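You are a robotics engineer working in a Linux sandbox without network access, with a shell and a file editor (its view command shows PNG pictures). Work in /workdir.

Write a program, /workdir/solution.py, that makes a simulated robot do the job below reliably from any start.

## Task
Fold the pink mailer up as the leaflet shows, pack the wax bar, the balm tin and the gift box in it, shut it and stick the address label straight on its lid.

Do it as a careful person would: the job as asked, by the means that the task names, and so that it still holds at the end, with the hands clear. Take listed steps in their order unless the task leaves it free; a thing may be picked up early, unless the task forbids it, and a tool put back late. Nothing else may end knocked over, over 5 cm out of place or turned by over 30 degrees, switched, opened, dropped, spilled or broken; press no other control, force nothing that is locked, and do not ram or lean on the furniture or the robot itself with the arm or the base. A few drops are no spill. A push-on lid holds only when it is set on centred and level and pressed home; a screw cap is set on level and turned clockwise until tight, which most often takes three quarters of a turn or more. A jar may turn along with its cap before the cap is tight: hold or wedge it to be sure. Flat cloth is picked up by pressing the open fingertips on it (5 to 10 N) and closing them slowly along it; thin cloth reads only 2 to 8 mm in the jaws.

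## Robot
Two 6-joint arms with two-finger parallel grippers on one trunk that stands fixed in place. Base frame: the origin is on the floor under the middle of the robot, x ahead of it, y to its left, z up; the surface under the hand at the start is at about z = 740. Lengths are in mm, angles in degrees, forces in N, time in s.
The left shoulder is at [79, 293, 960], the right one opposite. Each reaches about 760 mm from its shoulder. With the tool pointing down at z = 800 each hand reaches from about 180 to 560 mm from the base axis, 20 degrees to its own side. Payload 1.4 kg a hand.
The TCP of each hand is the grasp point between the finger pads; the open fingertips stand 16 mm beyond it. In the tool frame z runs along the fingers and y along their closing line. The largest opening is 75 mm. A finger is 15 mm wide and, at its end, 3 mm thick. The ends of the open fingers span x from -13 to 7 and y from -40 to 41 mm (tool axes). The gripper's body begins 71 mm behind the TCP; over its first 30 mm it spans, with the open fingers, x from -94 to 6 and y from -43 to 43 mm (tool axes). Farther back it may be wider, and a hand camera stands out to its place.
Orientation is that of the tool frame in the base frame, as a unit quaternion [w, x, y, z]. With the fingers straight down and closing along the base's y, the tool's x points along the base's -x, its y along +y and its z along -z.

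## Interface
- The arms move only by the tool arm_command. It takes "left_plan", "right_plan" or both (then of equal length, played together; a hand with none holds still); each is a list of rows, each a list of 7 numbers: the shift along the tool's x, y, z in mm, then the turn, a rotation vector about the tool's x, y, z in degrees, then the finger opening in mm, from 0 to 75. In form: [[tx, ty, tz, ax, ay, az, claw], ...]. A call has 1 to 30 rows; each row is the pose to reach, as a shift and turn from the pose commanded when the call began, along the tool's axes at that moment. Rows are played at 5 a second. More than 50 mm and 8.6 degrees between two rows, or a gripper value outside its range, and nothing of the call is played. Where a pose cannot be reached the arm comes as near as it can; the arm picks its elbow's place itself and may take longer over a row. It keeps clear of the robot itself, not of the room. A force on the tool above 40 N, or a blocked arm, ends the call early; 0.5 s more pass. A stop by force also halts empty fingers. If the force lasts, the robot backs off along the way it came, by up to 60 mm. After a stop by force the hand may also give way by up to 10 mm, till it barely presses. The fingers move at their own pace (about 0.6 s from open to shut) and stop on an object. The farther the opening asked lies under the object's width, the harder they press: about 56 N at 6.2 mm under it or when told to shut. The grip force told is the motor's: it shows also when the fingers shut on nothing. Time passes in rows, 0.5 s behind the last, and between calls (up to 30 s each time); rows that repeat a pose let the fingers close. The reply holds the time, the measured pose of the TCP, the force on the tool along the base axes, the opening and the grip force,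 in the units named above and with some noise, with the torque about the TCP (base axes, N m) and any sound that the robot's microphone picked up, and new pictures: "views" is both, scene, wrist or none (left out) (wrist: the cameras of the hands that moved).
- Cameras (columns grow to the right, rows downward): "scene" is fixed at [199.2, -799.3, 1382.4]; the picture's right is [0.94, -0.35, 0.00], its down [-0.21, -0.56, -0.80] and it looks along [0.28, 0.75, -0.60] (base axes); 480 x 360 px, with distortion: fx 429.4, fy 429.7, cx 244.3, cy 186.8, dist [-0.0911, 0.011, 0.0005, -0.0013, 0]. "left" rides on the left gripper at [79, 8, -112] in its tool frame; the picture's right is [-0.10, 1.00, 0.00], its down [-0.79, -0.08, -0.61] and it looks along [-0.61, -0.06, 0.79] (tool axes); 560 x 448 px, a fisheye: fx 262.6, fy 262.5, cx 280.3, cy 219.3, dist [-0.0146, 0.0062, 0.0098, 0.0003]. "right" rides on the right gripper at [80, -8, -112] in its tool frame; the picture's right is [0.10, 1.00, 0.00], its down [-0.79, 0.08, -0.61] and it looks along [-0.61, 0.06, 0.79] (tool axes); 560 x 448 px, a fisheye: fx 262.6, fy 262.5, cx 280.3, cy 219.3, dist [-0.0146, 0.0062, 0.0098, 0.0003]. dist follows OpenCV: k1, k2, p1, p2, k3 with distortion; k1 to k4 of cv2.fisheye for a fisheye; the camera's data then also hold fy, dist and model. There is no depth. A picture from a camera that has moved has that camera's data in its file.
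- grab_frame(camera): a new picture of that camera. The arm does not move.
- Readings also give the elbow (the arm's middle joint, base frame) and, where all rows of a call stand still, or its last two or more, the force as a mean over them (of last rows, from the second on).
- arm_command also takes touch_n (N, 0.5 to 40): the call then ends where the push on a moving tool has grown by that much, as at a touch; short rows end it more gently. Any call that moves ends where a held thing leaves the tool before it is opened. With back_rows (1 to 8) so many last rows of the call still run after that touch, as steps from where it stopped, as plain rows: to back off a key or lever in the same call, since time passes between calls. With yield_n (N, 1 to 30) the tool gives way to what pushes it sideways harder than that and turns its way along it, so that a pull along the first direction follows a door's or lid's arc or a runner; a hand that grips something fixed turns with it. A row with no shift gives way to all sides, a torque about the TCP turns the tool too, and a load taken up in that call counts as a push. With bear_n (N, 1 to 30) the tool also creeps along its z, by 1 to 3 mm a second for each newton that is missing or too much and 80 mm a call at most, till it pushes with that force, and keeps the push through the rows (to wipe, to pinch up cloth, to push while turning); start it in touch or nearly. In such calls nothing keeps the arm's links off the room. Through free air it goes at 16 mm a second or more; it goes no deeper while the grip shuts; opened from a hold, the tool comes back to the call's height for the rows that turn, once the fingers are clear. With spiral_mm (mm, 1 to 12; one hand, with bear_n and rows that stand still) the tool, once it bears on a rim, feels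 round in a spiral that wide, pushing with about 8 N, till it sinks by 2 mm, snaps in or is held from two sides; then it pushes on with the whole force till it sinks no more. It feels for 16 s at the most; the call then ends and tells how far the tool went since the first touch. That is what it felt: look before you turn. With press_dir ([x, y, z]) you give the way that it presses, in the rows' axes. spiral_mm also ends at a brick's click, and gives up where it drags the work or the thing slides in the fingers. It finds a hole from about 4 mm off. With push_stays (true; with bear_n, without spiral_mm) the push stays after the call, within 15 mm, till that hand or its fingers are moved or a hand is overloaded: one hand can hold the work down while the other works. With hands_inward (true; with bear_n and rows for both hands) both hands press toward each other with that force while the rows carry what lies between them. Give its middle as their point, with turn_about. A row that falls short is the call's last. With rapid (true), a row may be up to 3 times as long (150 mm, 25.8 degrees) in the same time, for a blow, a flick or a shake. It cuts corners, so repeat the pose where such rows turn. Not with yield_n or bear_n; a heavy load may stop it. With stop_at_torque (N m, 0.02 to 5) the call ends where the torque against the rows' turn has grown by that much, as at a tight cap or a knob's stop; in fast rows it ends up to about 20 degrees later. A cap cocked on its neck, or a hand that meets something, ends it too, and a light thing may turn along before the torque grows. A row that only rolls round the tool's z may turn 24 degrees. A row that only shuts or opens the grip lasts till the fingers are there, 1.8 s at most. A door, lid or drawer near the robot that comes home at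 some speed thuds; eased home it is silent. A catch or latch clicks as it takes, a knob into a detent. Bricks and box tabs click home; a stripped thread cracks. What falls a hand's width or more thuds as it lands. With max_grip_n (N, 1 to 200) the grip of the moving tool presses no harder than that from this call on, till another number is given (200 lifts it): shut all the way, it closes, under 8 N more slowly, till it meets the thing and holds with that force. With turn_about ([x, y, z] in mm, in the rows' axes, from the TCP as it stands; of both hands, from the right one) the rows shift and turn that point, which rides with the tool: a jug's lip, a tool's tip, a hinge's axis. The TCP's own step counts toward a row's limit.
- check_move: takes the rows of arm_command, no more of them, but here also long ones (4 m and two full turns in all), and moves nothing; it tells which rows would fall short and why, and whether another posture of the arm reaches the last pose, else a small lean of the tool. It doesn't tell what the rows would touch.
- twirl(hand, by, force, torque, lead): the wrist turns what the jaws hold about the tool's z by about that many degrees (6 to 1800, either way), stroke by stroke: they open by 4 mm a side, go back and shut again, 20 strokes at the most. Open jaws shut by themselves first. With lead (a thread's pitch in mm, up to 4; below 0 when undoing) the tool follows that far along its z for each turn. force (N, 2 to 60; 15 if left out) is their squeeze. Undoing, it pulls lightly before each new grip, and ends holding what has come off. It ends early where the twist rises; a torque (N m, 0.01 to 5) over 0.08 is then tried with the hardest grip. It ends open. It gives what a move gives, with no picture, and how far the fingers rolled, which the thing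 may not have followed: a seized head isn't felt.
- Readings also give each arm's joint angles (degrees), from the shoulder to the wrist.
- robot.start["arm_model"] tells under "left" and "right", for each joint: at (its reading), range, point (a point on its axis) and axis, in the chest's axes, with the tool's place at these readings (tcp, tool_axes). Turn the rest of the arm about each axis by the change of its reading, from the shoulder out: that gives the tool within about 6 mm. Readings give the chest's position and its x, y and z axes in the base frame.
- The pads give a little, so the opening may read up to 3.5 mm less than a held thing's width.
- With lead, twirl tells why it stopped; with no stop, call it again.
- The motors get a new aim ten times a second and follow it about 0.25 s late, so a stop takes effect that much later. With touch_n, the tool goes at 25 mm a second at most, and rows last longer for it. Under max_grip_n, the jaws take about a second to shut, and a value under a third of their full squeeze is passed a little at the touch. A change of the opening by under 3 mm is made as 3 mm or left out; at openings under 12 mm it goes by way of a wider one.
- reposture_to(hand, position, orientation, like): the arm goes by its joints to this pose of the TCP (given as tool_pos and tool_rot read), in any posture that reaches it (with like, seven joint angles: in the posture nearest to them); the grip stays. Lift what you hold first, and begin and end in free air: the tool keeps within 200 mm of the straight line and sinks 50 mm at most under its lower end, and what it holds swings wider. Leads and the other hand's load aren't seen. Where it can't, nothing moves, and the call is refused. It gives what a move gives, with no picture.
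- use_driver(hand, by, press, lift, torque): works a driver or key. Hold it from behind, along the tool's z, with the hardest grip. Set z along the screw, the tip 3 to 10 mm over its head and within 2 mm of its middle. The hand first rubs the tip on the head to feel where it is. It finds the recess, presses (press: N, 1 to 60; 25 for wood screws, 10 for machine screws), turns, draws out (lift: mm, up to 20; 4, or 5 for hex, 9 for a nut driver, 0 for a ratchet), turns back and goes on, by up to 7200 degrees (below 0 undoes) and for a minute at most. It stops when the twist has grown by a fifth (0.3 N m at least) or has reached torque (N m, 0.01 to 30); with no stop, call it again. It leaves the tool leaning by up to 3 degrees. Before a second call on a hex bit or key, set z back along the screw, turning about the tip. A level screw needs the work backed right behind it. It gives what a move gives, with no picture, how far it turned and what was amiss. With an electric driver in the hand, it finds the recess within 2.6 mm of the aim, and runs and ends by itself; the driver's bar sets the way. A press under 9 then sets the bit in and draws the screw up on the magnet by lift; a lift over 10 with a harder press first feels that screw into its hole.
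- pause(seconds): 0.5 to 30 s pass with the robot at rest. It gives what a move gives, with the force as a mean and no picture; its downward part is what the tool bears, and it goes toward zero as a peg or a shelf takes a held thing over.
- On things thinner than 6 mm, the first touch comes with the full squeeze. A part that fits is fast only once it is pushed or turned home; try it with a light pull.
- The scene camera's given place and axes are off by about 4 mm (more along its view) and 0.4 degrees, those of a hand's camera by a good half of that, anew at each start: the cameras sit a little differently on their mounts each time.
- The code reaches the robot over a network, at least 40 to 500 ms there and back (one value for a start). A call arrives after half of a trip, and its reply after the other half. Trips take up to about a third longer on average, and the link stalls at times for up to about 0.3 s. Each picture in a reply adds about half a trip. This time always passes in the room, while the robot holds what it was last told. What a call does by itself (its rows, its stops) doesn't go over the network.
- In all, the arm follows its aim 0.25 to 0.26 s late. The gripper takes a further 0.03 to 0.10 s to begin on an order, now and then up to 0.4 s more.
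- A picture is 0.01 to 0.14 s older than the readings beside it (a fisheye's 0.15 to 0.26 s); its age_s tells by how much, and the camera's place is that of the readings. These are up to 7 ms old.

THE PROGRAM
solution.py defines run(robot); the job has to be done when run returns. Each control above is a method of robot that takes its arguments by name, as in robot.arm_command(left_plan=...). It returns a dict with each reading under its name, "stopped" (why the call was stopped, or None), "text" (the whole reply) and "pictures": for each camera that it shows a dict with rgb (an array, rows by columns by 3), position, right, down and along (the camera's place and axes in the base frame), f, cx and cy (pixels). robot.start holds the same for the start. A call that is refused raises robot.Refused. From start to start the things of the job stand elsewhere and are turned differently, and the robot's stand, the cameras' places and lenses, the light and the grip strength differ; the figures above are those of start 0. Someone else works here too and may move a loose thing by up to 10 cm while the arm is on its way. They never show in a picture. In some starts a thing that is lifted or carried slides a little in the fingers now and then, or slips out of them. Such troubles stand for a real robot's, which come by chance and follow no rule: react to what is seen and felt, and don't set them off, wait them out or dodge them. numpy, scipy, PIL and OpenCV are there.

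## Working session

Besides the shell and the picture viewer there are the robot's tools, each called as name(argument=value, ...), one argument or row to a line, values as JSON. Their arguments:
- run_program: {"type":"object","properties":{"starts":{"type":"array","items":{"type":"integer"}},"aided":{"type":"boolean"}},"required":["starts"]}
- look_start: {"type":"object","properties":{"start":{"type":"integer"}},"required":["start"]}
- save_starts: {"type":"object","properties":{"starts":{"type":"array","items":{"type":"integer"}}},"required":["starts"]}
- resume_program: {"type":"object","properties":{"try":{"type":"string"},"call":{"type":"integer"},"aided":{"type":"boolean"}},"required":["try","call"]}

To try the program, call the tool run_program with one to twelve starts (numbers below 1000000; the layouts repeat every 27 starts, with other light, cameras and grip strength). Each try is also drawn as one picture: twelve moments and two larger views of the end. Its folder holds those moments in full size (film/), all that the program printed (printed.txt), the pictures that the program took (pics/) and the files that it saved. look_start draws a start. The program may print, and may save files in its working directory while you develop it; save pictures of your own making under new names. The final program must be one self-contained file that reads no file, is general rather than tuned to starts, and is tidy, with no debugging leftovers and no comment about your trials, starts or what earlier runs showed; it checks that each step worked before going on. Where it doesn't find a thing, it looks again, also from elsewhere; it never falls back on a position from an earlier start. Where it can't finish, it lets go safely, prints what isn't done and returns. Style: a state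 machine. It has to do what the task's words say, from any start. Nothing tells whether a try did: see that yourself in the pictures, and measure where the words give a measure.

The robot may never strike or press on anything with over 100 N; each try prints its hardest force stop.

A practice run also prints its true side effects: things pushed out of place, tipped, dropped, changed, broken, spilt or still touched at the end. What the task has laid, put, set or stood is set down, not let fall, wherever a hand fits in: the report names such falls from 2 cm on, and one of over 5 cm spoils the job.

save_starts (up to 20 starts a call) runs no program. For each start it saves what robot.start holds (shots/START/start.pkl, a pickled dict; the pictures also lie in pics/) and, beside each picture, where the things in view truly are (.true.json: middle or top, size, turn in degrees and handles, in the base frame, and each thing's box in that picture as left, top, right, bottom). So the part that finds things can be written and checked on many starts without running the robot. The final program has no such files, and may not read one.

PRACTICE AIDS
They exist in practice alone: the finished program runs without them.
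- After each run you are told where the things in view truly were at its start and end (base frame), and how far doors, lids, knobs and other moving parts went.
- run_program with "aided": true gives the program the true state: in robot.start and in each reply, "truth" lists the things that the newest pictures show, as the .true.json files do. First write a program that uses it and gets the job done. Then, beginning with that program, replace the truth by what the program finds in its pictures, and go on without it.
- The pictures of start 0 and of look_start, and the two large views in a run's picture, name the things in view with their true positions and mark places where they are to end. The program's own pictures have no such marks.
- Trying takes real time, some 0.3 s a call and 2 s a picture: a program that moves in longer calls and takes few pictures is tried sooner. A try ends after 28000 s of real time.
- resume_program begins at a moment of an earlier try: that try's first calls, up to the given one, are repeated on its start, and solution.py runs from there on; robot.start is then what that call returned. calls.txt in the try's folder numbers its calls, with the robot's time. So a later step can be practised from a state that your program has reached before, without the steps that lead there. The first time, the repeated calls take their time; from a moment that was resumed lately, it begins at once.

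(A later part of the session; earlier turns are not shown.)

```bash
cd /workdir && cat src/30_mailer.py src/35_room.py
```

```text
# ---------------------------------------------------------------- the mailer
# Its frame lies on the table under the middle of its floor: x runs from the
# front wall to the lid, y to the left. Outlines are those of the flat blank.

CARD = 3.0
HALF_DEPTH, HALF_WIDTH, WALL = 56.5, 93.3, 65.0
LID_DEPTH, LID_HALF_WIDTH, EAR_AT, SIDE_FLAP = 109.1, 81.8, 90.0, 133.9
SIDES = {1: "left", -1: "right"}


def _panels():
    """name -> (parent, point on the crease, crease axis, outline)."""
    def whole(half):
        return half + [(x, -y) for x, y in half[::-1]]

    rim = HALF_DEPTH + WALL
    lip = rim + LID_DEPTH
    table = {
        "floor": (None, (0, 0), Z, whole([(-HALF_DEPTH, HALF_WIDTH), (HALF_DEPTH, HALF_WIDTH)])),
        "front": ("floor", (-HALF_DEPTH, 0), Y,
                  whole([(-111, 2.5), (-114, 8), (-rim, 10.5), (-rim, EAR_AT), (-HALF_DEPTH, EAR_AT)])),
        "back": ("floor", (HALF_DEPTH, 0), -Y, whole([(HALF_DEPTH, EAR_AT), (rim, EAR_AT)])),
        "lid": ("back", (rim, 0), -Y, whole([(rim, LID_HALF_WIDTH), (lip, LID_HALF_WIDTH)])),
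        "tuck": ("lid", (lip, 0), -Y, whole([(lip, 77.4), (270, 77.1), (279, 74.3), (286, 67), (289, 58)])),
    }
    ear = [(58.8, EAR_AT), (59.1, 137.9), (62.6, 141.7), (102.9, 141.7), (117.1, 117), (119.3, EAR_AT)]
    wing = [(123.6, LID_HALF_WIDTH), (124.8, 89), (128.8, 100), (137.3, 112.3), (150.3, 124.6),
            (169.8, 137.5), (204.1, 137.5), (223.7, LID_HALF_WIDTH)]
    for side, name in SIDES.items():
        for part, parent, outline in [
            ("front ear", "front", [(-x, y) for x, y in ear[::-1]]),
            ("back ear", "back", ear),
            ("wing", "lid", wing),
            ("outer", "floor", [(-57.8, HALF_WIDTH), (-57.8, 158.3), (57.8, 158.3), (57.8, HALF_WIDTH)]),
            ("top", name + " outer", [(-54, 158.3), (-53.8, 165.2), (53.8, 165.2), (54, 158.3)]),
            ("inner", name + " top", [(-53.8, 165.2), (-50.9, 227.2), (50.9, 227.2), (53.8, 165.2)]),
        ]:
            table[f"{name} {part}"] = (parent, (0, side * outline[0][1]), side * X,
                                       [(x, side * y) for x, y in outline][::side])
    return {name: (parent, np.r_[point, CARD / 2], axis, np.array([(x, y, CARD / 2) for x, y in outline]))
            for name, (parent, point, axis, outline) in table.items()}


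PANELS = _panels()


def inside(outline, points):
    """Which points lie within a flat outline."""
    x, y = points[..., 0], points[..., 1]
    result = np.zeros(x.shape, bool)
    for a, b in zip(outline, np.roll(outline, 1, 0)):
        if a[1] != b[1]:
            result ^= ((a[1] > y) != (b[1] > y)) & (x < a[0] + (y - a[1]) * (b[0] - a[0]) / (b[1] - a[1]))
    return result


def edge_samples(outline, spacing=4.0):
    """Points along a clockwise outline, each with its tangent and outward direction."""
    rows = []
    for a, b in zip(outline, np.roll(outline, -1, 0)):
        length, along = np.linalg.norm(b - a), unit(b - a)
        count = int(max(length - 3, 0) / spacing)
        rows += [(a + along * (length / 2 + (i - (count - 1) / 2) * spacing), along, np.cross(Z, along))
                 for i in range(count)]
    return np.array(rows)


def _blank_edge():
    samples = np.vstack([edge_samples(panel[3]) for panel in PANELS.values()])
    for gap in (2, 6):
        beyond = samples[:, 0] + gap * samples[:, 2]
        samples = samples[~np.any([inside(panel[3], beyond) for panel in PANELS.values()], 0)]
    samples[:, 0, 2] = CARD
    return samples


BLANK_EDGE = _blank_edge()


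def placed(frame, samples):
    """Edge samples carried to a pose: points, tangents, outward directions."""
    turned = samples @ frame[:3, :3].T
    return turned[:, 0] + frame[:3, 3], turned[:, 1], turned[:, 2]


def panel_poses(frame, angles):
    poses = {"floor": frame}
    for name, (parent, point, axis, _) in PANELS.items():
        if parent:
            poses[name] = poses[parent] @ turn(axis, angles.get(name, 0.0), point)
    return poses


def pink_mask(view):
    red, _, blue = np.moveaxis(view.rgb, -1, 0)
    return (cv2.GaussianBlur(view.pink, (0, 0), 0.8) > 0.065) & (red > blue) & (blue > 0.5 * red) & (red > 85)


def find_blank(views):
    """Rough pose of the flat blank, and the share of it that was seen."""
    cell, half = 5.0, 64
    xs, ys = np.arange(-200, 1050, cell), np.arange(-750, 750, cell)
    grid = np.stack([*np.meshgrid(xs, ys, indexing="ij"), np.full((len(xs), len(ys)), TABLE_Z)], -1)
    votes = np.zeros(grid.shape[:2], np.float32)
    for view in views:
        votes += sample(np.where(pink_mask(view), 1.0, -1.0 * (view.light > 85)), view.project(grid), 0)
    votes = np.clip(votes, -1, 1)
    best = (-1.0, None)
    for yaw in np.arange(-180, 180, 3.0):
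        shape = np.zeros((2 * half + 1, 2 * half + 1), np.float32)
        for panel in PANELS.values():
            corners = apply(turn(Z, yaw), panel[3])[:, 1::-1] / cell + half
            cv2.fillPoly(shape, [np.round(corners).astype(np.int32)], 1)
        _, score, _, (j, i) = cv2.minMaxLoc(cv2.matchTemplate(votes, shape, cv2.TM_CCORR))
        if score / shape.sum() > best[0]:
            best = score / shape.sum(), on_table(xs[i + half], ys[j + half], yaw)
    return best[::-1]


def pink_edges(view, points, along, outward, reach):
    """Where pink ends near each edge point: pixels, normals and which were found."""
    pixels, normals = edge_normals(view, points, along, outward)
    line = across(pixels, normals, reach)
    light = sample(view.light, line, 0)
    not_the_hand = light[:, 10:] > 0.55 * light[:, :-10]
    offset, height = strongest(fall(sample(view.pink, line)) * not_the_hand * (light[:, :-10] > 60))
    return pixels + normals * offset[:, None], normals, height > 0.055


def camera_over_blank(view, blank):
    """The camera's pose in the flat blank's frame, with a root of its information."""
    for reach in (36, 24, 12, 5, 3):
        points, along, outward = placed(blank, BLANK_EDGE)
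        pixels, normals, found = pink_edges(view, points, along, outward, reach)
        local = apply(inverse(view.pose), points[found])

        def misses(six):
            return ((view.lens(apply(inverse(nudge(six)), local)) - pixels[found]) * normals[found]).sum(1)

        six, information = settle(misses, np.zeros(6), 0, [4, 4, 4, 1.5, 1.5, 1.5], reach / 5)
        view.pose = view.pose @ nudge(six)
    if np.sum(np.abs(misses(six)) < 0.7) < 90:
        return None
    covariance = np.linalg.inv(information) + np.diag([0.4] * 3 + [0.1] * 3)**2
    return inverse(blank) @ view.pose, np.linalg.cholesky(np.linalg.inv(covariance)).T


def finger_edges(opening):
    """Edge samples of the fingers' outer sides, as the hand's camera sees them."""
    rows = [((5.8, 0, 15.2), Y, Z)] * 4 * int(opening < 2)
    for z in np.r_[11:-11:-3, -17:-43:-3]:
        y, slope = (5.28 - 0.18 * z, -0.18) if z > -13 else (2.3 - 0.42 * z, -0.42)
        rows += [((5.8, side * (y + opening / 2), z), (0, side * slope, 1), side * Y) for side in SIDES]
    return np.array(rows, float).transpose(1, 0, 2)


def mount_from_fingers(arm, views):
    """Shift of a hand's camera on its mount, from where the fingers show."""
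    x = mean = np.array([0, 0, 0, -2.07])        # the last is the overlap of shut fingers

    def edges(view, x):
        view.pose = pose(x[:3]) @ arm.mount
        return finger_edges(view.opening if view.opening > 2 else min(x[3], 0))

    def misses(x):
        parts = []
        for view, pixels, normals, found in seen:
            points = edges(view, x)[0]
            parts.append(((view.project(points) - pixels) * normals).sum(1)[found])
        return np.hstack(parts)

    for reach in (12, 8, 4, 3):
        seen = []
        for view in views:
            pixels, normals = edge_normals(view, *edges(view, x))
            offset, height = strongest(-fall(sample(view.light, across(pixels, normals, reach))))
            seen.append((view, pixels + normals * offset[:, None], normals, height > 35))
        x = settle(misses, x, mean, [2.5, 2.5, 2.5, 0.4], reach / 6)[0]
    return x[:3]


def calibrate_arms(arms, sights, mounts, blank):
    """Set the arms' errors from camera poses over the blank; gives its pose and the misfit."""
    size = len(Arm.ERROR_MEAN)

    def misses(x):
        frame = blank @ shift(x[-3], x[-2]) @ turn(Z, x[-1])
        parts = []
        for arm, errors in zip(arms, x[:-3].reshape(-1, size)):
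            arm.errors = errors
            parts.append((errors[15:18] - mounts[arm]) / 0.5)
        for view, camera, root in sights:
            expected = view.arm.true_pose(view.q, view.slack) @ view.arm.true_mount
            parts.append(root @ difference(frame @ camera, expected))
        return np.hstack(parts)

    mean = np.r_[Arm.ERROR_MEAN, Arm.ERROR_MEAN, 0, 0, 0]
    spread = np.r_[Arm.ERROR_SPREAD, Arm.ERROR_SPREAD, 50, 50, 20]
    x = settle(misses, mean, mean, spread, 1000, 2)[0]
    x = settle(misses, x, mean, spread, 4, 2)[0]
    return blank @ shift(x[-3], x[-2]) @ turn(Z, x[-1]), np.sqrt(np.mean(misses(x)**2))


# ---------------------------------------------------------------- keeping clear

class Solid:
    """A convex body: the planes of its faces, and points along its edges."""

    def __init__(self, corners, spacing=6.0):
        hull = ConvexHull(np.asarray(corners, float))
        self.corners = hull.points[hull.vertices]
        self.planes = np.unique(hull.equations.round(5), axis=0)
        on = np.abs(self.corners @ self.planes[:, :3].T + self.planes[:, 3]) < 0.02
        self.points = np.vstack([np.linspace(a, b, 2 + int(np.linalg.norm(b - a) / spacing))
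                                 for (a, on_a), (b, on_b) in itertools.combinations(zip(self.corners, on), 2)
                                 if np.sum(on_a & on_b) > 1])
        self.middle = (self.corners.min(0) + self.corners.max(0)) / 2
        self.radius = np.linalg.norm(self.corners - self.middle, axis=1).max()

    def depth(self, points):
        """About how far points lie outside; below zero they are inside."""
        return (points @ self.planes[:, :3].T + self.planes[:, 3]).max(-1)


def block(xs, ys, zs, spacing=8.0):
    return Solid(list(itertools.product(xs, ys, zs)), spacing)


def rod(a, b, radius):
    axis = unit(np.subtract(b, a))
    u = unit(np.cross(axis, Y if abs(axis[1]) < 0.9 else X))
    return Solid([np.add(end, radius * (cos(t) * u + sin(t) * np.cross(axis, u)))
                  for end in (a, b) for t in range(0, 360, 36)], 15.0)


def gap(first, second, enough=30.0):
    """Smallest distance between two sets of placed solids, and the names of the nearest two."""
    best, names = (enough, None, None), list(second)
    middles = np.reshape([apply(at, solid.middle) for solid, at in second.values()], (-1, 3))
    radii = [solid.radius for solid, _ in second.values()]
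    for name, (a, at_a) in first.items():
        back = inverse(at_a)
        for i in np.flatnonzero(a.depth(apply(back, middles)) - radii < best[0]):
            b, b_in_a = second[names[i]][0], back @ second[names[i]][1]
            distance = min(a.depth(apply(b_in_a, b.points)).min(), b.depth(apply(inverse(b_in_a), a.points)).min())
            if distance < best[0]:
                best = (distance, name, names[i])
    return best


def _finger(side, *sections):
    return Solid([(x, side * y, z) for z, far, thick in sections for x in (far, 7) for y in (0, thick)], 4.0)


FINGER_ENDS = {side: _finger(side, (15.5, -6, 2.6), (-13, -30, 7.6)) for side in SIDES}
FINGER_ROOTS = {side: _finger(side, (-13, -30, 7.6), (-41, -60, 19.5), (-53, -75, 24.6), (-68, -75, 24.6))
                for side in SIDES}
HAND_BODY = {
    "knuckles": block((-92, -70), (-43, 43), (-68, -52)),
    "plate": block((-94, 10), (-43, 43), (-85, -68)),
    "motor": rod((-44, 0, -85), (-44, 0, -195), 30),
    "camera": Solid([(x, y, z) for x, low, high, half in [(-20, -135, -115, 10), (70, -135, -100, 20), (97, -135, -108, 20)]
                     for y in (-half, half) for z in (low, high)], 8.0),
}
WRIST_LINK = rod((0, 0, -105), (0, 0, 0), 32)
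WRIST_MOTOR = rod((0, 0, 0), (0, 0, 88), 30)
FOREARM = rod((0, 0, -252), (0, 0, 0), 30)
PLATFORM = {"platform": (block((-100, 158), (-420, 420), (795, 852), 20.0), pose())}
TABLE = {"table": (block((-500, 1500), (-1500, 1500), (0, TABLE_Z), 5000.0), pose())}
BOARDS = {name: Solid(np.vstack([panel[3] - CARD / 2 * Z, panel[3] + CARD / 2 * Z])) for name, panel in PANELS.items()}


def pointing(at, direction):
    across = unit(np.cross(direction, (0.01, 0.02, 1)))
    return pose(at, np.transpose([across, np.cross(unit(direction), across), unit(direction)]))


def arm_solids(arm, tool, opening):
    solids = {name: (solid, tool) for name, solid in HAND_BODY.items()}
    solids["camera"] = HAND_BODY["camera"], tool @ shift(y=8 * arm.side)
    for side in SIDES:
        finger = tool @ shift(y=side * opening / 2)
        solids[f"tip {side}"], solids[f"finger {side}"] = (FINGER_ENDS[side], finger), (FINGER_ROOTS[side], finger)
    solids.update({name: (solid, tool @ at) for name, (solid, at) in arm.held.items()})
    _, elbow, bend, wrist = arm.chain(arm.angles(tool))[1]
    solids["wrist"] = WRIST_LINK, pointing(wrist, wrist - bend)
    solids["wrist motor"] = WRIST_MOTOR, pointing(wrist, np.cross(wrist - bend, np.cross(Z, wrist - arm.base)))
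    solids["forearm"] = FOREARM, pointing(bend, bend - elbow)
    return solids


def mailer_solids(frame, angles):
    return {name: (BOARDS[name], at) for name, at in panel_poses(frame, angles).items()}
```

```bash
cd /workdir && cat src/40_motion.py src/45_plan.py src/50_job.py
```

```text
# ---------------------------------------------------------------- moving

class Trouble(Exception):
    """A step did not go as it should."""


class Slipped(Trouble):
    """What the hand carried has left it."""


class Stop:
    """A place on a hand's way: its pose, its opening and the force that its fingertips exert."""

    def __init__(self, tool, opening=None, push=(0, 0, 0), angles=None):
        self.tool, self.opening, self.push, self.angles = tool, opening, push, angles or {}


def between(first, last, part):
    """The pose part of the way along the fingertips' straight line."""
    return first @ pose(TIP) @ nudge(difference(first @ pose(TIP), last @ pose(TIP)) * part) @ pose(-TIP)


def eased(run):
    """The rows after the first of a run (rows by arms by values), slowed down toward its end."""
    sizes = np.abs(np.diff(run[..., :6], axis=0) / [1, 1, 1, 2, 2, 2]).max((1, 2)) + 1e-3
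    left, rows = np.r_[np.cumsum(sizes[::-1])[::-1], 0], np.arange(len(run))
    marks = [float(rows[-1])]
    while marks[-1] > 1e-6:
        way = np.interp(marks[-1], rows, left)
        marks.append(max(marks[-1] - 1, np.interp(-(way + 0.15 + np.sqrt(1.2 * way)), -left, rows)))
    return np.apply_along_axis(lambda values: np.interp(marks[-2::-1], rows, values), 0, run)


class Hands:
    """Moves both arms to true poses and takes pictures."""

    def __init__(self, robot):
        self.robot = robot
        self.left, self.right = self.arms = [Arm(name, robot.start) for name in ("left", "right")]
        self.reply = robot.start
        self.clicks = 0

    def call(self, control, **arguments):
        self.reply = getattr(self.robot, control)(**arguments)
        for arm in self.arms:
            arm.read(self.reply)
        self.clicks += sum(line.count("click") for line in self.reply["text"].splitlines() if line.startswith("heard"))
        return self.reply

    def look(self, arm):
        view = View(self.robot.grab_frame(camera=arm.name)["pictures"][arm.name])
        view.arm, view.q, view.slack, view.opening = arm, arm.q, arm.slack, arm.width
        view.told_mount = inverse(arm.reading) @ view.pose
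        view.pose = arm.tool @ arm.true_mount
        return view

    def set_aim(self, arm, aim):
        """Give the motors an aim outright; after this it is known exactly."""
        arm.aim = aim
        x, y, z, w = Rotation.from_matrix(aim[:3, :3]).as_quat().tolist()
        self.call("reposture_to", hand=arm.name, position=aim[:3, 3].tolist(),
                  orientation=[w, x, y, z], like=np.insert(arm.angles(aim), 2, 0).tolist())

    def reposture(self, arm, tool):
        arm.wanted, arm.sense, arm.push = arm.motor_angles(tool), np.zeros(6), np.zeros(3)
        self.set_aim(arm, arm.chain(arm.wanted)[0])

    def drive(self, plans, openings=None, pushes=None, **options):
        """Play runs of motor angles, openings and forces, five a second."""
        openings = {arm: np.atleast_1d(run) for arm, run in (openings or {}).items()}
        pushes = {arm: np.atleast_2d(run) for arm, run in (pushes or {}).items()}
        count = max(len(run) for runs in (plans, openings, pushes) for run in runs.values())

        def padded(run):
            return np.asarray(run, float)[np.minimum(np.arange(count), len(run) - 1)]

        tracks = {}
        for arm in {**plans, **openings, **pushes}:
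            q = np.clip(padded(plans.get(arm, [arm.wanted])), arm.limits[:, 0] + 3, arm.limits[:, 1] - 3)
            tracks[arm] = ([arm.aim, *arm.aims(q, padded(pushes.get(arm, [arm.push])))],
                           padded(openings.get(arm, [arm.opening])))
        rows = []
        for i in range(count):
            sixes = {arm: difference(aims[i], aims[i + 1]) for arm, (aims, _) in tracks.items()}
            size = max(max(np.linalg.norm(s[:3]) / 48, np.linalg.norm(s[3:]) / 8, 1e-6) for s in sixes.values())
            rows += [{arm: (aims[i] @ nudge(sixes[arm] * part), widths[i]) for arm, (aims, widths) in tracks.items()}
                     for part in steps(0, 1, 1 / size)]
        while rows:
            turns = [max(np.linalg.norm(difference(arm.aim, row[arm][0])[3:]) for arm in row) for row in rows[:30]]
            count = np.sum(np.maximum.accumulate(turns) < 160)
            part, rows = rows[:count], rows[count:]
            arguments = {arm.name + "_plan": [[*difference(arm.aim, row[arm][0]).tolist(), float(row[arm][1])]
                                              for row in part] for arm in tracks}
            for arm in tracks:
                arm.aim, arm.opening = part[-1][arm]
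            reply = self.call("arm_command", **arguments, **options)
            why = reply["stopped"] or ("out of reach" if "short by" in reply["text"] else "")
            slipped = "left the tool" in why
            if slipped and not any(arm.held for arm in tracks):      # a fold gave way between the fingers
                done = int(re.search(r"\d+", why + " 30").group())
                for arm in tracks:
                    self.set_aim(arm, part[:done][-1][arm][0])
                rows = part[min(done, len(part) - 1):] + rows
            elif why:
                for arm in tracks:
                    self.reposture(arm, arm.tool)
                raise (Slipped if slipped else Trouble)(f"the arm was stopped: {why}")

    def play(self, runs, **options):
        """Play rows of motor angles, opening and force for each arm, with a gentle end."""
        rows = eased(np.stack([[np.r_[arm.wanted, arm.opening, arm.push], *run] for arm, run in runs.items()], 1))
        self.drive(*[{arm: rows[:, i, part] for i, arm in enumerate(runs)} for part in (slice(6), 6, slice(7, 10))],
                   **options)

    def together(self, ways, stride=20.0, twist=5.0, **options):
        """Take hands along straight lines through their stops, in step with each other."""
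        runs = {arm: [] for arm in ways}
        last = {arm: (arm.goal, np.r_[arm.opening, arm.push]) for arm in ways}
        for stops in zip(*ways.values()):
            stops = [stop if isinstance(stop, Stop) else Stop(stop) for stop in stops]
            sixes = [difference(last[arm][0] @ pose(TIP), stop.tool @ pose(TIP)) for arm, stop in zip(ways, stops)]
            size = max(max(np.linalg.norm(six[:3]) / stride, np.linalg.norm(six[3:]) / twist, 1) for six in sixes)
            for arm, stop in zip(ways, stops):
                tool, rest = last[arm]
                last[arm] = stop.tool, np.r_[rest[0] if stop.opening is None else stop.opening, stop.push]
                parts = steps(0, 1, 1 / size)
                angles = arm.motor_angles(np.array([between(tool, stop.tool, part) for part in parts]))
                runs[arm] += list(np.c_[angles, rest + np.outer(parts, last[arm][1] - rest)])
        self.play(runs, **options)

    def move(self, arm, *stops, **options):
        self.together({arm: stops}, **options)

    def swing(self, targets, openings=None):
        """Take hands to poses through free air, by the joints."""
        changes = {arm: arm.motor_angles(tool) - arm.wanted for arm, tool in targets.items()}
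        size = np.abs(np.array([*changes.values()]) / [4, 4, 5, 6, 6, 7]).max() + 1e-6
        self.play({arm: [np.r_[arm.wanted + change * part, (openings or {}).get(arm, arm.opening), 0, 0, 0]
                         for part in steps(0, 1, 1 / size)] for arm, change in changes.items()})
        for arm, change in changes.items():
            arm.learn_friction(np.abs(change) > 4)

    def press(self, arm, force):
        """Build up a force on what the fingertips touch."""
        self.drive({}, pushes={arm: np.linspace(arm.push, force, 4)[1:]})

    def insist(self, arms, direction, most, tolerance=2.0):
        """Push harder along a direction until the fingertips have got there; gives what is still missing."""
        for attempt in range(6):
            missing = {arm: (apply(arm.goal, TIP) - apply(arm.tool, TIP)) @ direction for arm in arms}
            more = {arm: min(way / (direction @ arm.compliance() @ direction), most - arm.push @ direction, 3)
                    for arm, way in missing.items() if way > tolerance}
            if max(more.values(), default=0) < 0.2 or attempt == 5:
                return max(missing.values())
            self.drive({}, pushes={arm: arm.push + np.outer(steps(0, force, 1), direction) for arm, force in more.items()})

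    def grip(self, arm, opening, **options):
        self.drive({}, {arm: [opening] * 2}, **options)


class Careful(Hands):
    """Chooses among ways by how clear they keep of the room, the mailer and the other arm."""

    AMPLE = 12.0

    def __init__(self, robot):
        super().__init__(robot)
        self.box = None         # the mailer's frame
        self.angles = {}        # its folds
        self.things = {}        # placed solids of what else is on the table

    def other(self, arm):
        return self.left if arm is self.right else self.right

    def leeway(self, arm, stops, beat=-np.inf):
        """The least room (mm) at any of the stops; the search ends once it is down to `beat`."""
        other, least = self.other(arm), self.AMPLE
        for margin in arm.margin([stop.tool for stop in stops]):
            least = min(least, 3 * (margin - 3))
        partner = arm_solids(other, other.goal, other.opening)
        opening, angles = arm.opening, dict(self.angles)
        for stop in stops:
            if least <= beat:
                break
            opening = opening if stop.opening is None else stop.opening
            angles.update(stop.angles)
            solids, boards = arm_solids(arm, stop.tool, opening), mailer_solids(self.box, angles)
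            fingers = {name: solids.pop(name) for name in list(solids) if name.startswith(("tip", "finger"))}
            standing = {name: board for name, board in boards.items()
                        if name not in stop.angles and apply(board[1], board[0].middle)[2] > TABLE_Z + 5}
            least = gap({**solids, **fingers}, {**partner, **PLATFORM}, least + 8)[0] - 8
            least = gap(solids, {**boards, **TABLE, **self.things}, least)[0]
            least = gap(fingers, {**standing, **self.things}, least - 6)[0] + 6
        return least

    def roomiest(self, arm, way, *choices):
        """The choices, preferred ones first, for which way(*choice) leaves the most room."""
        best, most = None, -np.inf
        for choice in itertools.product(*choices):
            room = self.leeway(arm, way(*choice), most + 1)
            if room > most + 1:
                best, most = choice, room
        if most < -5:
            raise Trouble(f"there is no room for the {arm.name} hand")
        return best

    def reach(self, arm, tool, opening=None):
        """Bring a free hand to a pose, by a detour where the direct way is tight."""
        opening = arm.opening if opening is None else opening

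        def corners(rise, back, out):
            aside = shift(-back, arm.side * out, rise)
            return [self.reachable(arm, aside @ end) for end in (arm.goal, tool) if rise or back or out] + [tool]

        def way(*detour):
            qs = [arm.wanted, *arm.motor_angles(np.array(corners(*detour)))]
            return [Stop(arm.true_pose(a + (b - a) * part), opening) for a, b in zip(qs, qs[1:])
                    for part in steps(0, 1, 1 / (np.abs((b - a) / [4, 5, 6, 8, 10, 15]).max() + 1e-6))]

        for corner in corners(*self.roomiest(arm, way, (0, 60, 130), (0, 60), (0, 80))):
            self.swing({arm: corner}, {arm: opening})

    def reachable(self, arm, tool, about=TIP, margin=8.0):
        """The pose, with the fingers swung away from the shoulder as far as the reach asks."""
        point = apply(tool, about)
        axis = unit(np.cross(point - arm.base, Z))
        options = np.array([turn(axis, angle, point) @ tool for angle in range(0, 60, 2)])
        return options[np.argmax(np.minimum(arm.margin(options), margin))]


# ---------------------------------------------------------------- the job

class Base(Careful):

    def rest_pose(self, arm):
        return hand_pose((330, arm.side * 400, 930), arm.side * 10, 10)

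    def find_mailer(self):
        views = [View(self.robot.start["pictures"]["scene"])]
        for arm in sorted(self.arms, key=lambda arm: arm.side * arm.reading[1, 3]):
            self.reposture(arm, hand_pose((310, arm.side * 170, 950), -arm.side * 35, 5))
        views += [self.look(arm) for arm in self.arms]
        self.box, share = find_blank(views)
        log('blank', self.box[:3, 3], heading(self.box), share)

    def calibrate(self):
        sights, mounts = [], {}
        for arm, other in (self.arms, self.arms[::-1]):
            views = []
            for i, (x, y, z, yaw, pitch, lean) in enumerate([
                    (-40, 130, 130, -30, 0, 0), (-80, 20, 110, 15, 20, -20), (-30, -20, 70, -45, 5, 10),
                    (60, 30, 120, -110, 25, 20), (130, 90, 80, -130, 0, 25), (40, 60, 60, -60, 35, -5),
                    (-100, 60, 70, -20, -10, -10), (10, 150, 70, -85, 15, 0)]):
                s = arm.side
                tool = hand_pose(self.box[:3, 3] + (x, s * y, z), s * yaw, pitch, s * lean)
                tool = self.reachable(arm, tool)
                self.swing({arm: tool, other: self.rest_pose(other)}, {arm: 0 if i % 3 == 2 else 75})
                view = self.look(arm)
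                views.append(view)
                fit = camera_over_blank(view, self.box)
                if fit:
                    sights.append((view, *fit))
            arm.mount = arm.mount @ nudge(np.mean([difference(arm.mount, view.told_mount) for view in views], 0))
            mounts[arm] = mount_from_fingers(arm, views)
            self.move(arm, shift(z=70) @ arm.goal)
        self.box, misfit = calibrate_arms(self.arms, sights, mounts, self.box)
        log('calibrated', len(sights), misfit, self.box[:3, 3], heading(self.box))
        for arm in self.arms:
            log(arm.errors, mounts[arm])
```

```bash
cd /workdir && cat src/60_fold.py src/70_pack.py src/80_close.py
```

```text
# ---------------------------------------------------------------- folding

TOE = np.array([-6.0, 0.0, 15.2])       # the fingertip's corner on its slanted side
CREASE_TORQUE = 1.2                     # N mm for each mm of a crease that is being folded


def springs_back_to(angle):
    return 0.56 * max(angle - 12.5, 0)


class Folder(Base):

    def hand(self, *where, **how):
        """A hand's pose, given in the mailer's frame."""
        return self.box @ hand_pose(*where, **how)

    def along(self, *direction):
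        return self.box[:3, :3] @ direction

    def on_panel(self, name, angle, radius, across, **others):
        """A point on a panel's outer face at some fold, the way out from the crease, and the way it folds."""
        _, point, axis, _ = PANELS[name]
        at = panel_poses(self.box, {**self.angles, **others, name: angle})[name]
        out = np.cross(Z, axis)
        return apply(at, point + across * np.abs(axis) + radius * out - CARD / 2 * Z), at[:3, :3] @ out, at[:3, 2]

    def pushing(self, name, angle, radius, across, attitude, opening=None, edgewise=0.0, effort=1.0, **others):
        """The stop at which a hand holds a panel at an angle, against its crease."""
        point, out, onward = self.on_panel(name, angle, radius, across, **others)
        _, _, axis, outline = PANELS[name]
        force = effort * CREASE_TORQUE * np.ptp(outline @ axis) * min(angle / 12.5, 1) / radius
        return Stop(pose(point, self.box[:3, :3]) @ attitude, opening, force * onward - edgewise * out,
                    {**others, name: angle})

    def pin(self, arm, x, y, yaw, pitch, force=22.0):
        """Hold the mailer down with the open fingertips."""
        tool = self.hand((x, arm.side * y, CARD + 7 * sin(pitch)), -arm.side * yaw, pitch)
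        self.reach(arm, shift(z=80) @ tool, 56)
        self.move(arm, tool)
        self.press(arm, -force * Z)

    def unpin(self, *arms, rise=90.0):
        self.together({arm: [Stop(arm.tool), shift(z=8) @ arm.tool] for arm in arms}, stride=3)
        self.together({arm: [shift(z=rise) @ arm.goal] for arm in arms})

    def drag(self, target):
        """Slide the flat blank with the fingertips of both hands."""
        holds = {arm: hand_pose((30, arm.side * 80, CARD + 2), -arm.side * 45, 25) for arm in self.arms}
        self.swing({arm: shift(z=50) @ self.box @ hold for arm, hold in holds.items()}, dict.fromkeys(holds, 0))
        self.together({arm: [self.box @ hold] for arm, hold in holds.items()})
        ways = {}
        for arm, hold in holds.items():
            push = 2.5 * unit((target @ hold - self.box @ hold)[:3, 3]) - 5 * Z
            ways[arm] = [Stop(arm.goal, push=-5 * Z)] * 2 + [Stop(arm.goal, push=push), Stop(target @ hold, push=push)]
        self.together(ways, stride=8, twist=2)
        left, right = [apply(arm.tool, TIP) for arm in self.arms]
        self.box = on_table(*(left + right)[:2] / 2, atan2(*(left - right)[1::-1]) - 90) @ shift(-30)
        self.unpin(*self.arms)

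    def scoop(self, arm, name, across, yaw, length, force):
        """Raise a flat flap's edge on one corner of a fingertip, and slip the other corner in under it.

        Gives the function for further stops of this finger under the flap.
        """
        side = np.sign(np.cross(Z, PANELS[name][2]) @ turn(Z, yaw)[:3, 1])

        def stop(angle, radius, twist, pitch, lean, edgewise=0.0, opening=60, effort=1.0, down=0.0):
            attitude = hand_pose((0, 0, 0), yaw + side * twist, pitch, -side * lean, TOE + side * opening / 2 * Y)
            result = self.pushing(name, angle, radius, across, attitude, opening, edgewise, effort)
            result.push -= down * Z
            return result

        beside = stop(0, length + 8, -8, 0, 6)
        self.reach(arm, shift(z=40) @ beside.tool, beside.opening)
        self.move(arm, beside, stride=15)
        self.move(arm, stop(0, length + 8, -8, 0, 6, down=2), stop(0, length - 1, -8, 0, 6, 2, down=2),
                  *[stop(0, length - 1, -8, 0, 6, force, down=2)] * 2, stride=3)
        self.note('edge')
        lift = atan2(7.5, length)
        self.move(arm, stop(0.7 * lift, length, -8, 25, 6, force), stop(lift, length, -8, 35, 35, force),
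                  stop(lift, length, 8, 35, 35, force), stride=4, twist=4)
        self.note('under')
        return stop

    def raise_front(self, arm):
        stop = self.scoop(arm, "front", arm.side * 45, -arm.side * 90, WALL, 6)
        self.move(arm, stop(20, 65, 8, 38, 38, 6), stop(35, 62, 4, 40, 38, 4), stop(50, 58, 0, 42, 35, 2),
                  stop(70, 52, 0, 45, 25, 0, 30), *[stop(angle, 50, 0, 45, 10, 0, 20) for angle in (90, 110, 125, 140)],
                  stride=6)
        self.note('over')
        self.insist([arm], self.on_panel("front", 140, 0, 0)[2], 9)
        self.call("pause", seconds=4)
        self.note('insisted')
        self.move(arm, *[stop(angle, 50, 0, 45, 10, 0, 20, 0) for angle in (120, 95, 72)], stride=10)
        self.angles["front"] = springs_back_to(140)
        self.move(arm, shift(z=45) @ arm.goal)
        self.note('front up')

    def right_front(self, arm):
        """Push the front wall upright again."""
        attitude = hand_pose((0, 0, 0), -arm.side * 90, 25, arm.side * 32, TIP + arm.side * 2.5 * Y)
        stops = [self.pushing("front", angle, 48, arm.side * 50, attitude, 0, 0, effort)
                 for angle, effort in ((60, 0), (72, 0), (90, 0.4))]
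        self.reach(arm, shift(z=35) @ stops[0].tool, 0)
        self.move(arm, *stops, stride=8)
        self.note('pushed')
        self.move(arm, stops[1], stops[0], shift(z=35) @ stops[0].tool, stride=6)
        self.note('front')

    def sweep(self, arm, name, across, length, peak, seconds=0.5):
        """Fold in an ear or a wing that stands free in the air, with the inner face of a finger."""
        parent = inverse(self.box) @ panel_poses(self.box, self.angles)[PANELS[name][0]]
        tilt = atan2(parent[2, 0], parent[0, 0])

        def stop(pitch, wedge, angle, radius, opening, effort=1.0):
            corner = (6 * np.sign(pitch - tilt), arm.side * opening / 2, 15.2)
            attitude = pose(axes=parent[:3, :3]) @ hand_pose((0, 0, 0), 0, pitch - tilt, -arm.side * wedge, corner)
            result = self.pushing(name, angle, radius, across, attitude, opening, 0, effort)
            result.angles = {name: max(angle, 0)}
            return result

        def way(pitch, wedge):
            return [stop(pitch, wedge, -10, length + 6, 24, 0), stop(pitch, wedge, -10, length - 6, 24, 0),
                    stop(pitch, wedge, 10, length - 9, 24), stop(pitch, wedge, 35, length - 13, 24),
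                    *[stop(pitch, np.interp(angle, (35, 95), (wedge, 5)), angle, length - 15, 24)
                      for angle in steps(35, peak, 20)]]

        pitch, wedge = self.roomiest(arm, way, (20, 10, 30, 0, 40), (50, 40))
        stops = way(pitch, wedge)
        self.reach(arm, pose(self.along(0, arm.side * 15, 10)) @ stops[0].tool, 24)
        self.move(arm, *stops, stride=8)
        self.note('swept')
        self.insist([arm], self.on_panel(name, peak, 0, 0)[2], 5)
        self.call("pause", seconds=seconds)
        self.note('insisted')
        rest = springs_back_to(peak)
        self.move(arm, *[stop(pitch, 10, angle, length - 15, 40, 0) for angle in steps(peak, rest - 12, 20)], stride=12)
        self.angles[name] = rest
        self.move(arm, Stop(arm.goal @ shift(z=-50), angles={name: rest}))
        self.note(name)

    def fold_flat_ear(self, arm):
        name = arm.name + " back ear"
        stop = self.scoop(arm, name, 82, 0, 51.7, 4.5)
        self.move(arm, stop(22, 51.5, 8, 35, 38, 4), stop(38, 49, 4, 35, 38, 3), stop(55, 44, 0, 35, 32, 1),
                  stop(75, 38, 0, 25, 20, 0, 30), *[stop(angle, 36, 0, 20, 10, 0, 20) for angle in (95, 115, 135)],
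                  stride=6)
        self.note('over')
        self.insist([arm], self.on_panel(name, 135, 0, 0)[2], 5)
        self.note('insisted')
        self.move(arm, *[stop(angle, 36, 0, 20, 10, 0, 30, 0) for angle in (115, 90, 62)], stride=10)
        self.angles[name] = springs_back_to(130)
        self.note(name)

    def on_ear(self, arm, lead, wall, opening=None, down=0.0, box=None):
        """The stop of a hand that holds its back ear by the faces; the wall's angle exceeds its pitch by lead."""
        upright = hand_pose((28, arm.side * EAR_AT, 33), 0, 90 - lead)
        return Stop((self.box if box is None else box) @ turn(-Y, wall - 90, PANELS["back"][1]) @ upright,
                    opening, -down * Z, {"back": wall, arm.name + " back ear": 90})

    def take_ear(self, arm):
        def way(lead):
            grasp = self.on_ear(arm, lead, self.angles.get("back", 0), 36)
            return [Stop(grasp.tool @ shift(z=-40), 36, angles=grasp.angles), grasp]

        arm.lead, = self.roomiest(arm, way, range(40, -31, -5))
        self.reach(arm, way(arm.lead)[0].tool, 36)
        self.move(arm, way(arm.lead)[1])
        self.grip(arm, 0, max_grip_n=45)
        self.note('gripped')

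    def heave(self, arm, angle):
        """Turn the back wall by the ear that a hand holds."""
        self.move(arm, *[self.on_ear(arm, arm.lead, wall, None, 7) for wall in steps(self.angles.get("back", 0), angle, 5)],
                  twist=4)
        self.angles["back"] = angle
        self.note('heaved')

    def carry(self, target):
        """Move the mailer by both back ears."""
        def stop(arm, box, rise, down=0):
            return self.on_ear(arm, arm.lead, self.angles["back"], None, down, shift(z=rise) @ box)

        self.together({arm: [stop(arm, self.box, 5), stop(arm, target, 5), stop(arm, target, 0, 6)] for arm in self.arms},
                      stride=10, twist=2)
        self.box = target
        self.note('carried')

    def clamp_ears(self, arm):
        """Take the ends of both ears of a side, and draw them down to the floor: both walls stand upright."""
        def stop(y, z, down=0):
            return Stop(self.hand((2, arm.side * y, z), 0, 29), None, -down * Z,
                        {f"{arm.name} {wall} ear": 90 for wall in ("front", "back")})

        self.reach(arm, stop(93, 22).tool @ shift(z=-65), 34)
        self.move(arm, stop(93, 22), stride=12)
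        self.move(arm, Stop(stop(EAR_AT, 22).tool, 14))
        self.grip(arm, 0, max_grip_n=10)
        self.note('light')
        self.move(arm, stop(EAR_AT, 20, 14), stop(EAR_AT, 12, 14), stride=2)
        self.note('down')
        self.grip(arm, 0, max_grip_n=45)
        self.move(arm, Stop(arm.tool, push=-10 * Z))
        self.angles.update(front=91, back=91)
        self.note('clamped')

    def let_go(self, arm, opening=36, rise=45):
        self.move(arm, Stop(arm.tool))
        self.grip(arm, opening)
        self.move(arm, arm.goal @ shift(z=-rise))

    def raise_side(self, arm):
        name = arm.name + " outer"
        stop = self.scoop(arm, name, 0, 0, SIDE_FLAP, 3.5)
        self.move(arm, stop(11, 133, 8, 35, 42, 3), stop(19, 127, 4, 30, 55, 1.5), stop(28, 115, 0, 25, 65, 0, 50),
                  stop(40, 100, 0, 25, 65, 0, 50), stop(55, 96, 0, 25, 58, 0, 50), stride=8)
        self.note('half up')
        self.move(arm, *[stop(angle, 96, 0, 25, 50, 0, 60) for angle in (70, 85, 96)], stride=8)
        self.note('side up')
        self.move(arm, *[stop(angle, radius, 0, 25, 60, 0, 60, 0) for angle, radius in ((80, 100), (60, 100), (38, 105), (35, 160))])
        self.angles[name] = springs_back_to(90)
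        self.note(name)

    def roll_side(self, arm):
        """Roll a side wall down over the ears with one finger while the other backs it, and pinch it flat."""
        side = arm.name

        def stop(outer, roll, radius, lean, opening, effort=1.0):
            top = np.interp(roll, (0, 25, 100, 160, 180), (0, 13, 88, 88, 70))
            attitude = hand_pose((0, 0, 0), 0, 48, -arm.side * lean, (5, -arm.side * opening / 2, 15.2))
            return self.pushing(side + " inner", roll - top, radius, 28, attitude, opening, 0, effort,
                                **{side + " outer": outer, side + " top": top})

        outer, roll = self.angles[side + " outer"], self.angles.get(side + " top", 0) + self.angles.get(side + " inner", 0)
        first = stop(outer - 10, roll, 52, 42, 10, 0)
        self.reach(arm, first.tool @ shift(z=-45), 10)
        self.move(arm, first, *[stop(angle, roll + 10, 54, 45, 10) for angle in steps(outer, 90, 20)], stride=12)
        self.note('upright')
        self.move(arm, *[stop(90, *row) for row in (
            (25, 54, 45, 60), (45, 54, 40, 72), (70, 54, 33, 74), (95, 53, 22, 70), (120, 52, 10, 57),
            (140, 51, 3, 45, 0.7), (160, 50, 0, 28, 0.4), (175, 48, 0, 15, 0))], stride=6)
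        self.note('rolled')
        self.grip(arm, 0, max_grip_n=45)
        self.note('pinched')

    def press_tabs(self, arm):
        """Bear on the rolled wall with the palm, and work it with the fingers until its tabs click home."""
        home = {f"{arm.name} {part}": 90 for part in ("outer", "top", "inner")}
        self.clicks = 0
        self.grip(arm, 13)
        self.move(arm, Stop(self.hand((32, arm.side * 89, 18), 0, 48), None, -3 * Z, home), stride=4)
        for force in (12, 12, 16, 16, 20, 20, 24, 24):
            self.press(arm, -force * Z)
            self.grip(arm, 0)
            self.grip(arm, 13)
            self.note(force)
            if self.clicks:
                break
        self.angles.update(home)

    def hold_wall(self, arm, x=5, pitch=40):
        """Take a finished side wall by its faces."""
        wall = {f"{arm.name} {part}": 90 for part in ("outer", "top", "inner", "front ear", "back ear")}
        tool = self.hand((x, arm.side * 89.8, 45), 0, pitch)
        self.reach(arm, tool @ shift(z=-50), 36)
        self.move(arm, Stop(tool, angles=wall))
        self.grip(arm, 0, max_grip_n=30)
        self.press(arm, -6 * Z)


# ---------------------------------------------------------------- packing

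TRAY_Z = TABLE_Z + 4


class Ware:
    """A thing to pack. The fingers close along its y; place and yaw are given in the mailer's frame."""

    def __init__(self, name, size, symmetry, pitch, short, place, yaw):
        self.name, self.size, self.symmetry = name, np.array(size, float), symmetry
        self.pitch, self.short, self.place, self.yaw = pitch, short, place, yaw


WARES = [Ware("wax bar", (75, 45, 18), 180, 25, 2, 0, 0),
         Ware("balm tin", (52, 52, 19), 10, 10, 2, 49.5, -90),
         Ware("gift box", (52, 52, 18), 90, 23, 9, -49.5, -90)]


class Packer(Folder):

    def lean_lid(self, arm, peak=-55):
        """Bend the upright lid back, out of the wrist's way."""
        def stop(angle, effort):
            attitude = hand_pose((0, 0, 0), -arm.side * 25, 55)
            point, _, onward = self.on_panel("lid", angle, 85, arm.side * 45)
            return Stop(pose(point + (CARD + 4) * onward, self.box[:3, :3]) @ attitude, 0, -effort * onward, {"lid": angle})

        self.reach(arm, stop(18, 0).tool, 0)
        self.move(arm, stop(2, 0), *[stop(angle, 3) for angle in steps(0, peak, 12)], stride=10)
        self.note('bent')
        self.call("pause", seconds=3)
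        self.move(arm, *[stop(angle, 0) for angle in steps(peak, 0, 15)], stride=12)
        self.angles["lid"] = -springs_back_to(-peak)
        self.note('leaning')

    def pick(self, ware, at):
        arm = self.left
        hold = hand_pose((-ware.short, 0, 4 + 7 * sin(ware.pitch)), 0, ware.pitch)
        opening = ware.size[1] + 20

        def way(angle):
            tool = at @ turn(Z, angle) @ hold
            return [Stop(shift(z=90) @ tool, opening), Stop(tool)]

        angle, = self.roomiest(arm, way, sorted(range(0, 360, ware.symmetry), key=lambda a: abs(wrap(heading(at) + a + 20))))
        above, tool = [stop.tool for stop in way(angle)]
        self.reach(arm, above, opening)
        self.look(arm)
        self.move(arm, shift(z=28) @ tool)
        self.look(arm)
        self.move(arm, tool, stride=10)
        self.grip(arm, 0, max_grip_n=20)
        self.note('gripped')
        held = inverse(hold)
        self.move(arm, above)
        return held

    def put(self, ware, held):
        arm = self.left

        def tool(rise, aside=0.0):
            return self.box @ on_table(0, ware.place + aside * np.sign(ware.place), ware.yaw, CARD + rise) @ inverse(held)

        self.reach(arm, tool(90, 4))
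        self.look(arm); self.look(self.right)
        self.move(arm, tool(30, 4), stride=12)
        self.note('over')
        self.move(arm, tool(4, 4), stride=5)
        self.note('low')
        self.move(arm, tool(3), Stop(tool(0), push=-2 * Z), stride=3)
        self.note('down')
        self.grip(arm, ware.size[1] + 4)
        self.note('open')
        self.move(arm, tool(20), tool(85), stride=8)
        self.look(arm); self.look(self.right)


# ---------------------------------------------------------------- shutting the lid

class Closer(Packer):

    def riding(self, name, upright, reference, **angles):
        """Carry a hand's pose along with a panel, from the reference folds to others."""
        before = panel_poses(pose(), {"back": 90, **reference})[name]
        return panel_poses(self.box, {**self.angles, **angles})[name] @ inverse(before) @ upright

    def crease_tuck(self, arm, peak=85):
        """Take the tuck flap between the fingers and turn it forward."""
        def stop(slant, angle, askew=0.0, opening=None):
            upright = hand_pose((HALF_DEPTH, arm.side * 35, 205), -arm.side * 90, slant)
            upright = turn(-Y, askew, (HALF_DEPTH, 0, 222)) @ upright
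            return Stop(self.riding("tuck", upright, {}, tuck=angle), opening, angles={"tuck": angle})

        def way(slant):
            first = stop(slant, 0, 42, 46)
            return [Stop(first.tool @ shift(z=-45), 46), first, stop(slant, 0, 42, 24), stop(slant, 20, 24, 14),
                    stop(slant, 42, 4, 5), *[stop(slant, angle, 0, 0) for angle in steps(42, peak, 15)]]

        slant, = self.roomiest(arm, way, (30, 40, 20, 50))
        stops = way(slant)
        self.reach(arm, stops[0].tool, 46)
        self.move(arm, *stops[1:3], stride=10)
        self.note('astride')
        self.move(arm, *stops[3:], stride=4, twist=4, max_grip_n=45)
        self.call("pause", seconds=3)
        self.note('turned')
        rest = springs_back_to(peak)
        self.move(arm, stop(slant, rest + 5, 0, 0))
        self.angles["tuck"] = rest
        self.let_go(arm, 40, 55)
        self.note('tuck')

    def on_wing(self, arm, lid, wing, pitch, askew=0.0, opening=None, down=0.0):
        """The stop of a hand that holds its wing by the faces, at a pitch against the lid."""
        name = arm.name + " wing"
        upright = hand_pose((HALF_DEPTH - 38, arm.side * LID_HALF_WIDTH, 138), 0, pitch)
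        upright = turn(arm.side * Z, askew, (HALF_DEPTH - 50, arm.side * LID_HALF_WIDTH, 0)) @ upright
        angles = {"lid": lid, name: wing}
        return Stop(self.riding(name, upright, {name: 90}, **angles), opening, -down * Z, angles)

    def fold_wings(self):
        """Turn both wings in, and lower the lid by them until they stand between the side walls."""
        def both(*rows, **options):
            self.together({arm: [self.on_wing(arm, *row) for row in rows] for arm in self.arms}, **options)

        lid = self.angles["lid"]
        for arm in self.arms:
            self.reach(arm, self.on_wing(arm, lid, 0, 56, 40).tool @ shift(z=-40), 44)
        both((lid, 0, 56, 40, 44), (lid, 0, 56, 40, 20), stride=10)
        self.note('astride')
        both((lid, 18, 56, 22, 12), (lid, 36, 56, 6, 5), *[(lid, wing, 56, 0, 0) for wing in (50, 65, 80, 91)],
             stride=4, twist=4, max_grip_n=18)
        self.note('turned')
        both(*[(angle, 92, 56, 0, 0, 3) for angle in steps(lid, 14, 10)], twist=3)
        self.note('raised')
        for angle in (22,30,38,46):
            both((angle, 92, 70 - angle, 0, 0, 4), stride=4)
            self.note(('lowered', self.reply.get('left_grip_force'), self.reply.get('right_grip_force')))
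        self.call("pause", seconds=5)
        self.angles.update({"lid": 40, "left wing": 88, "right wing": 88})
```

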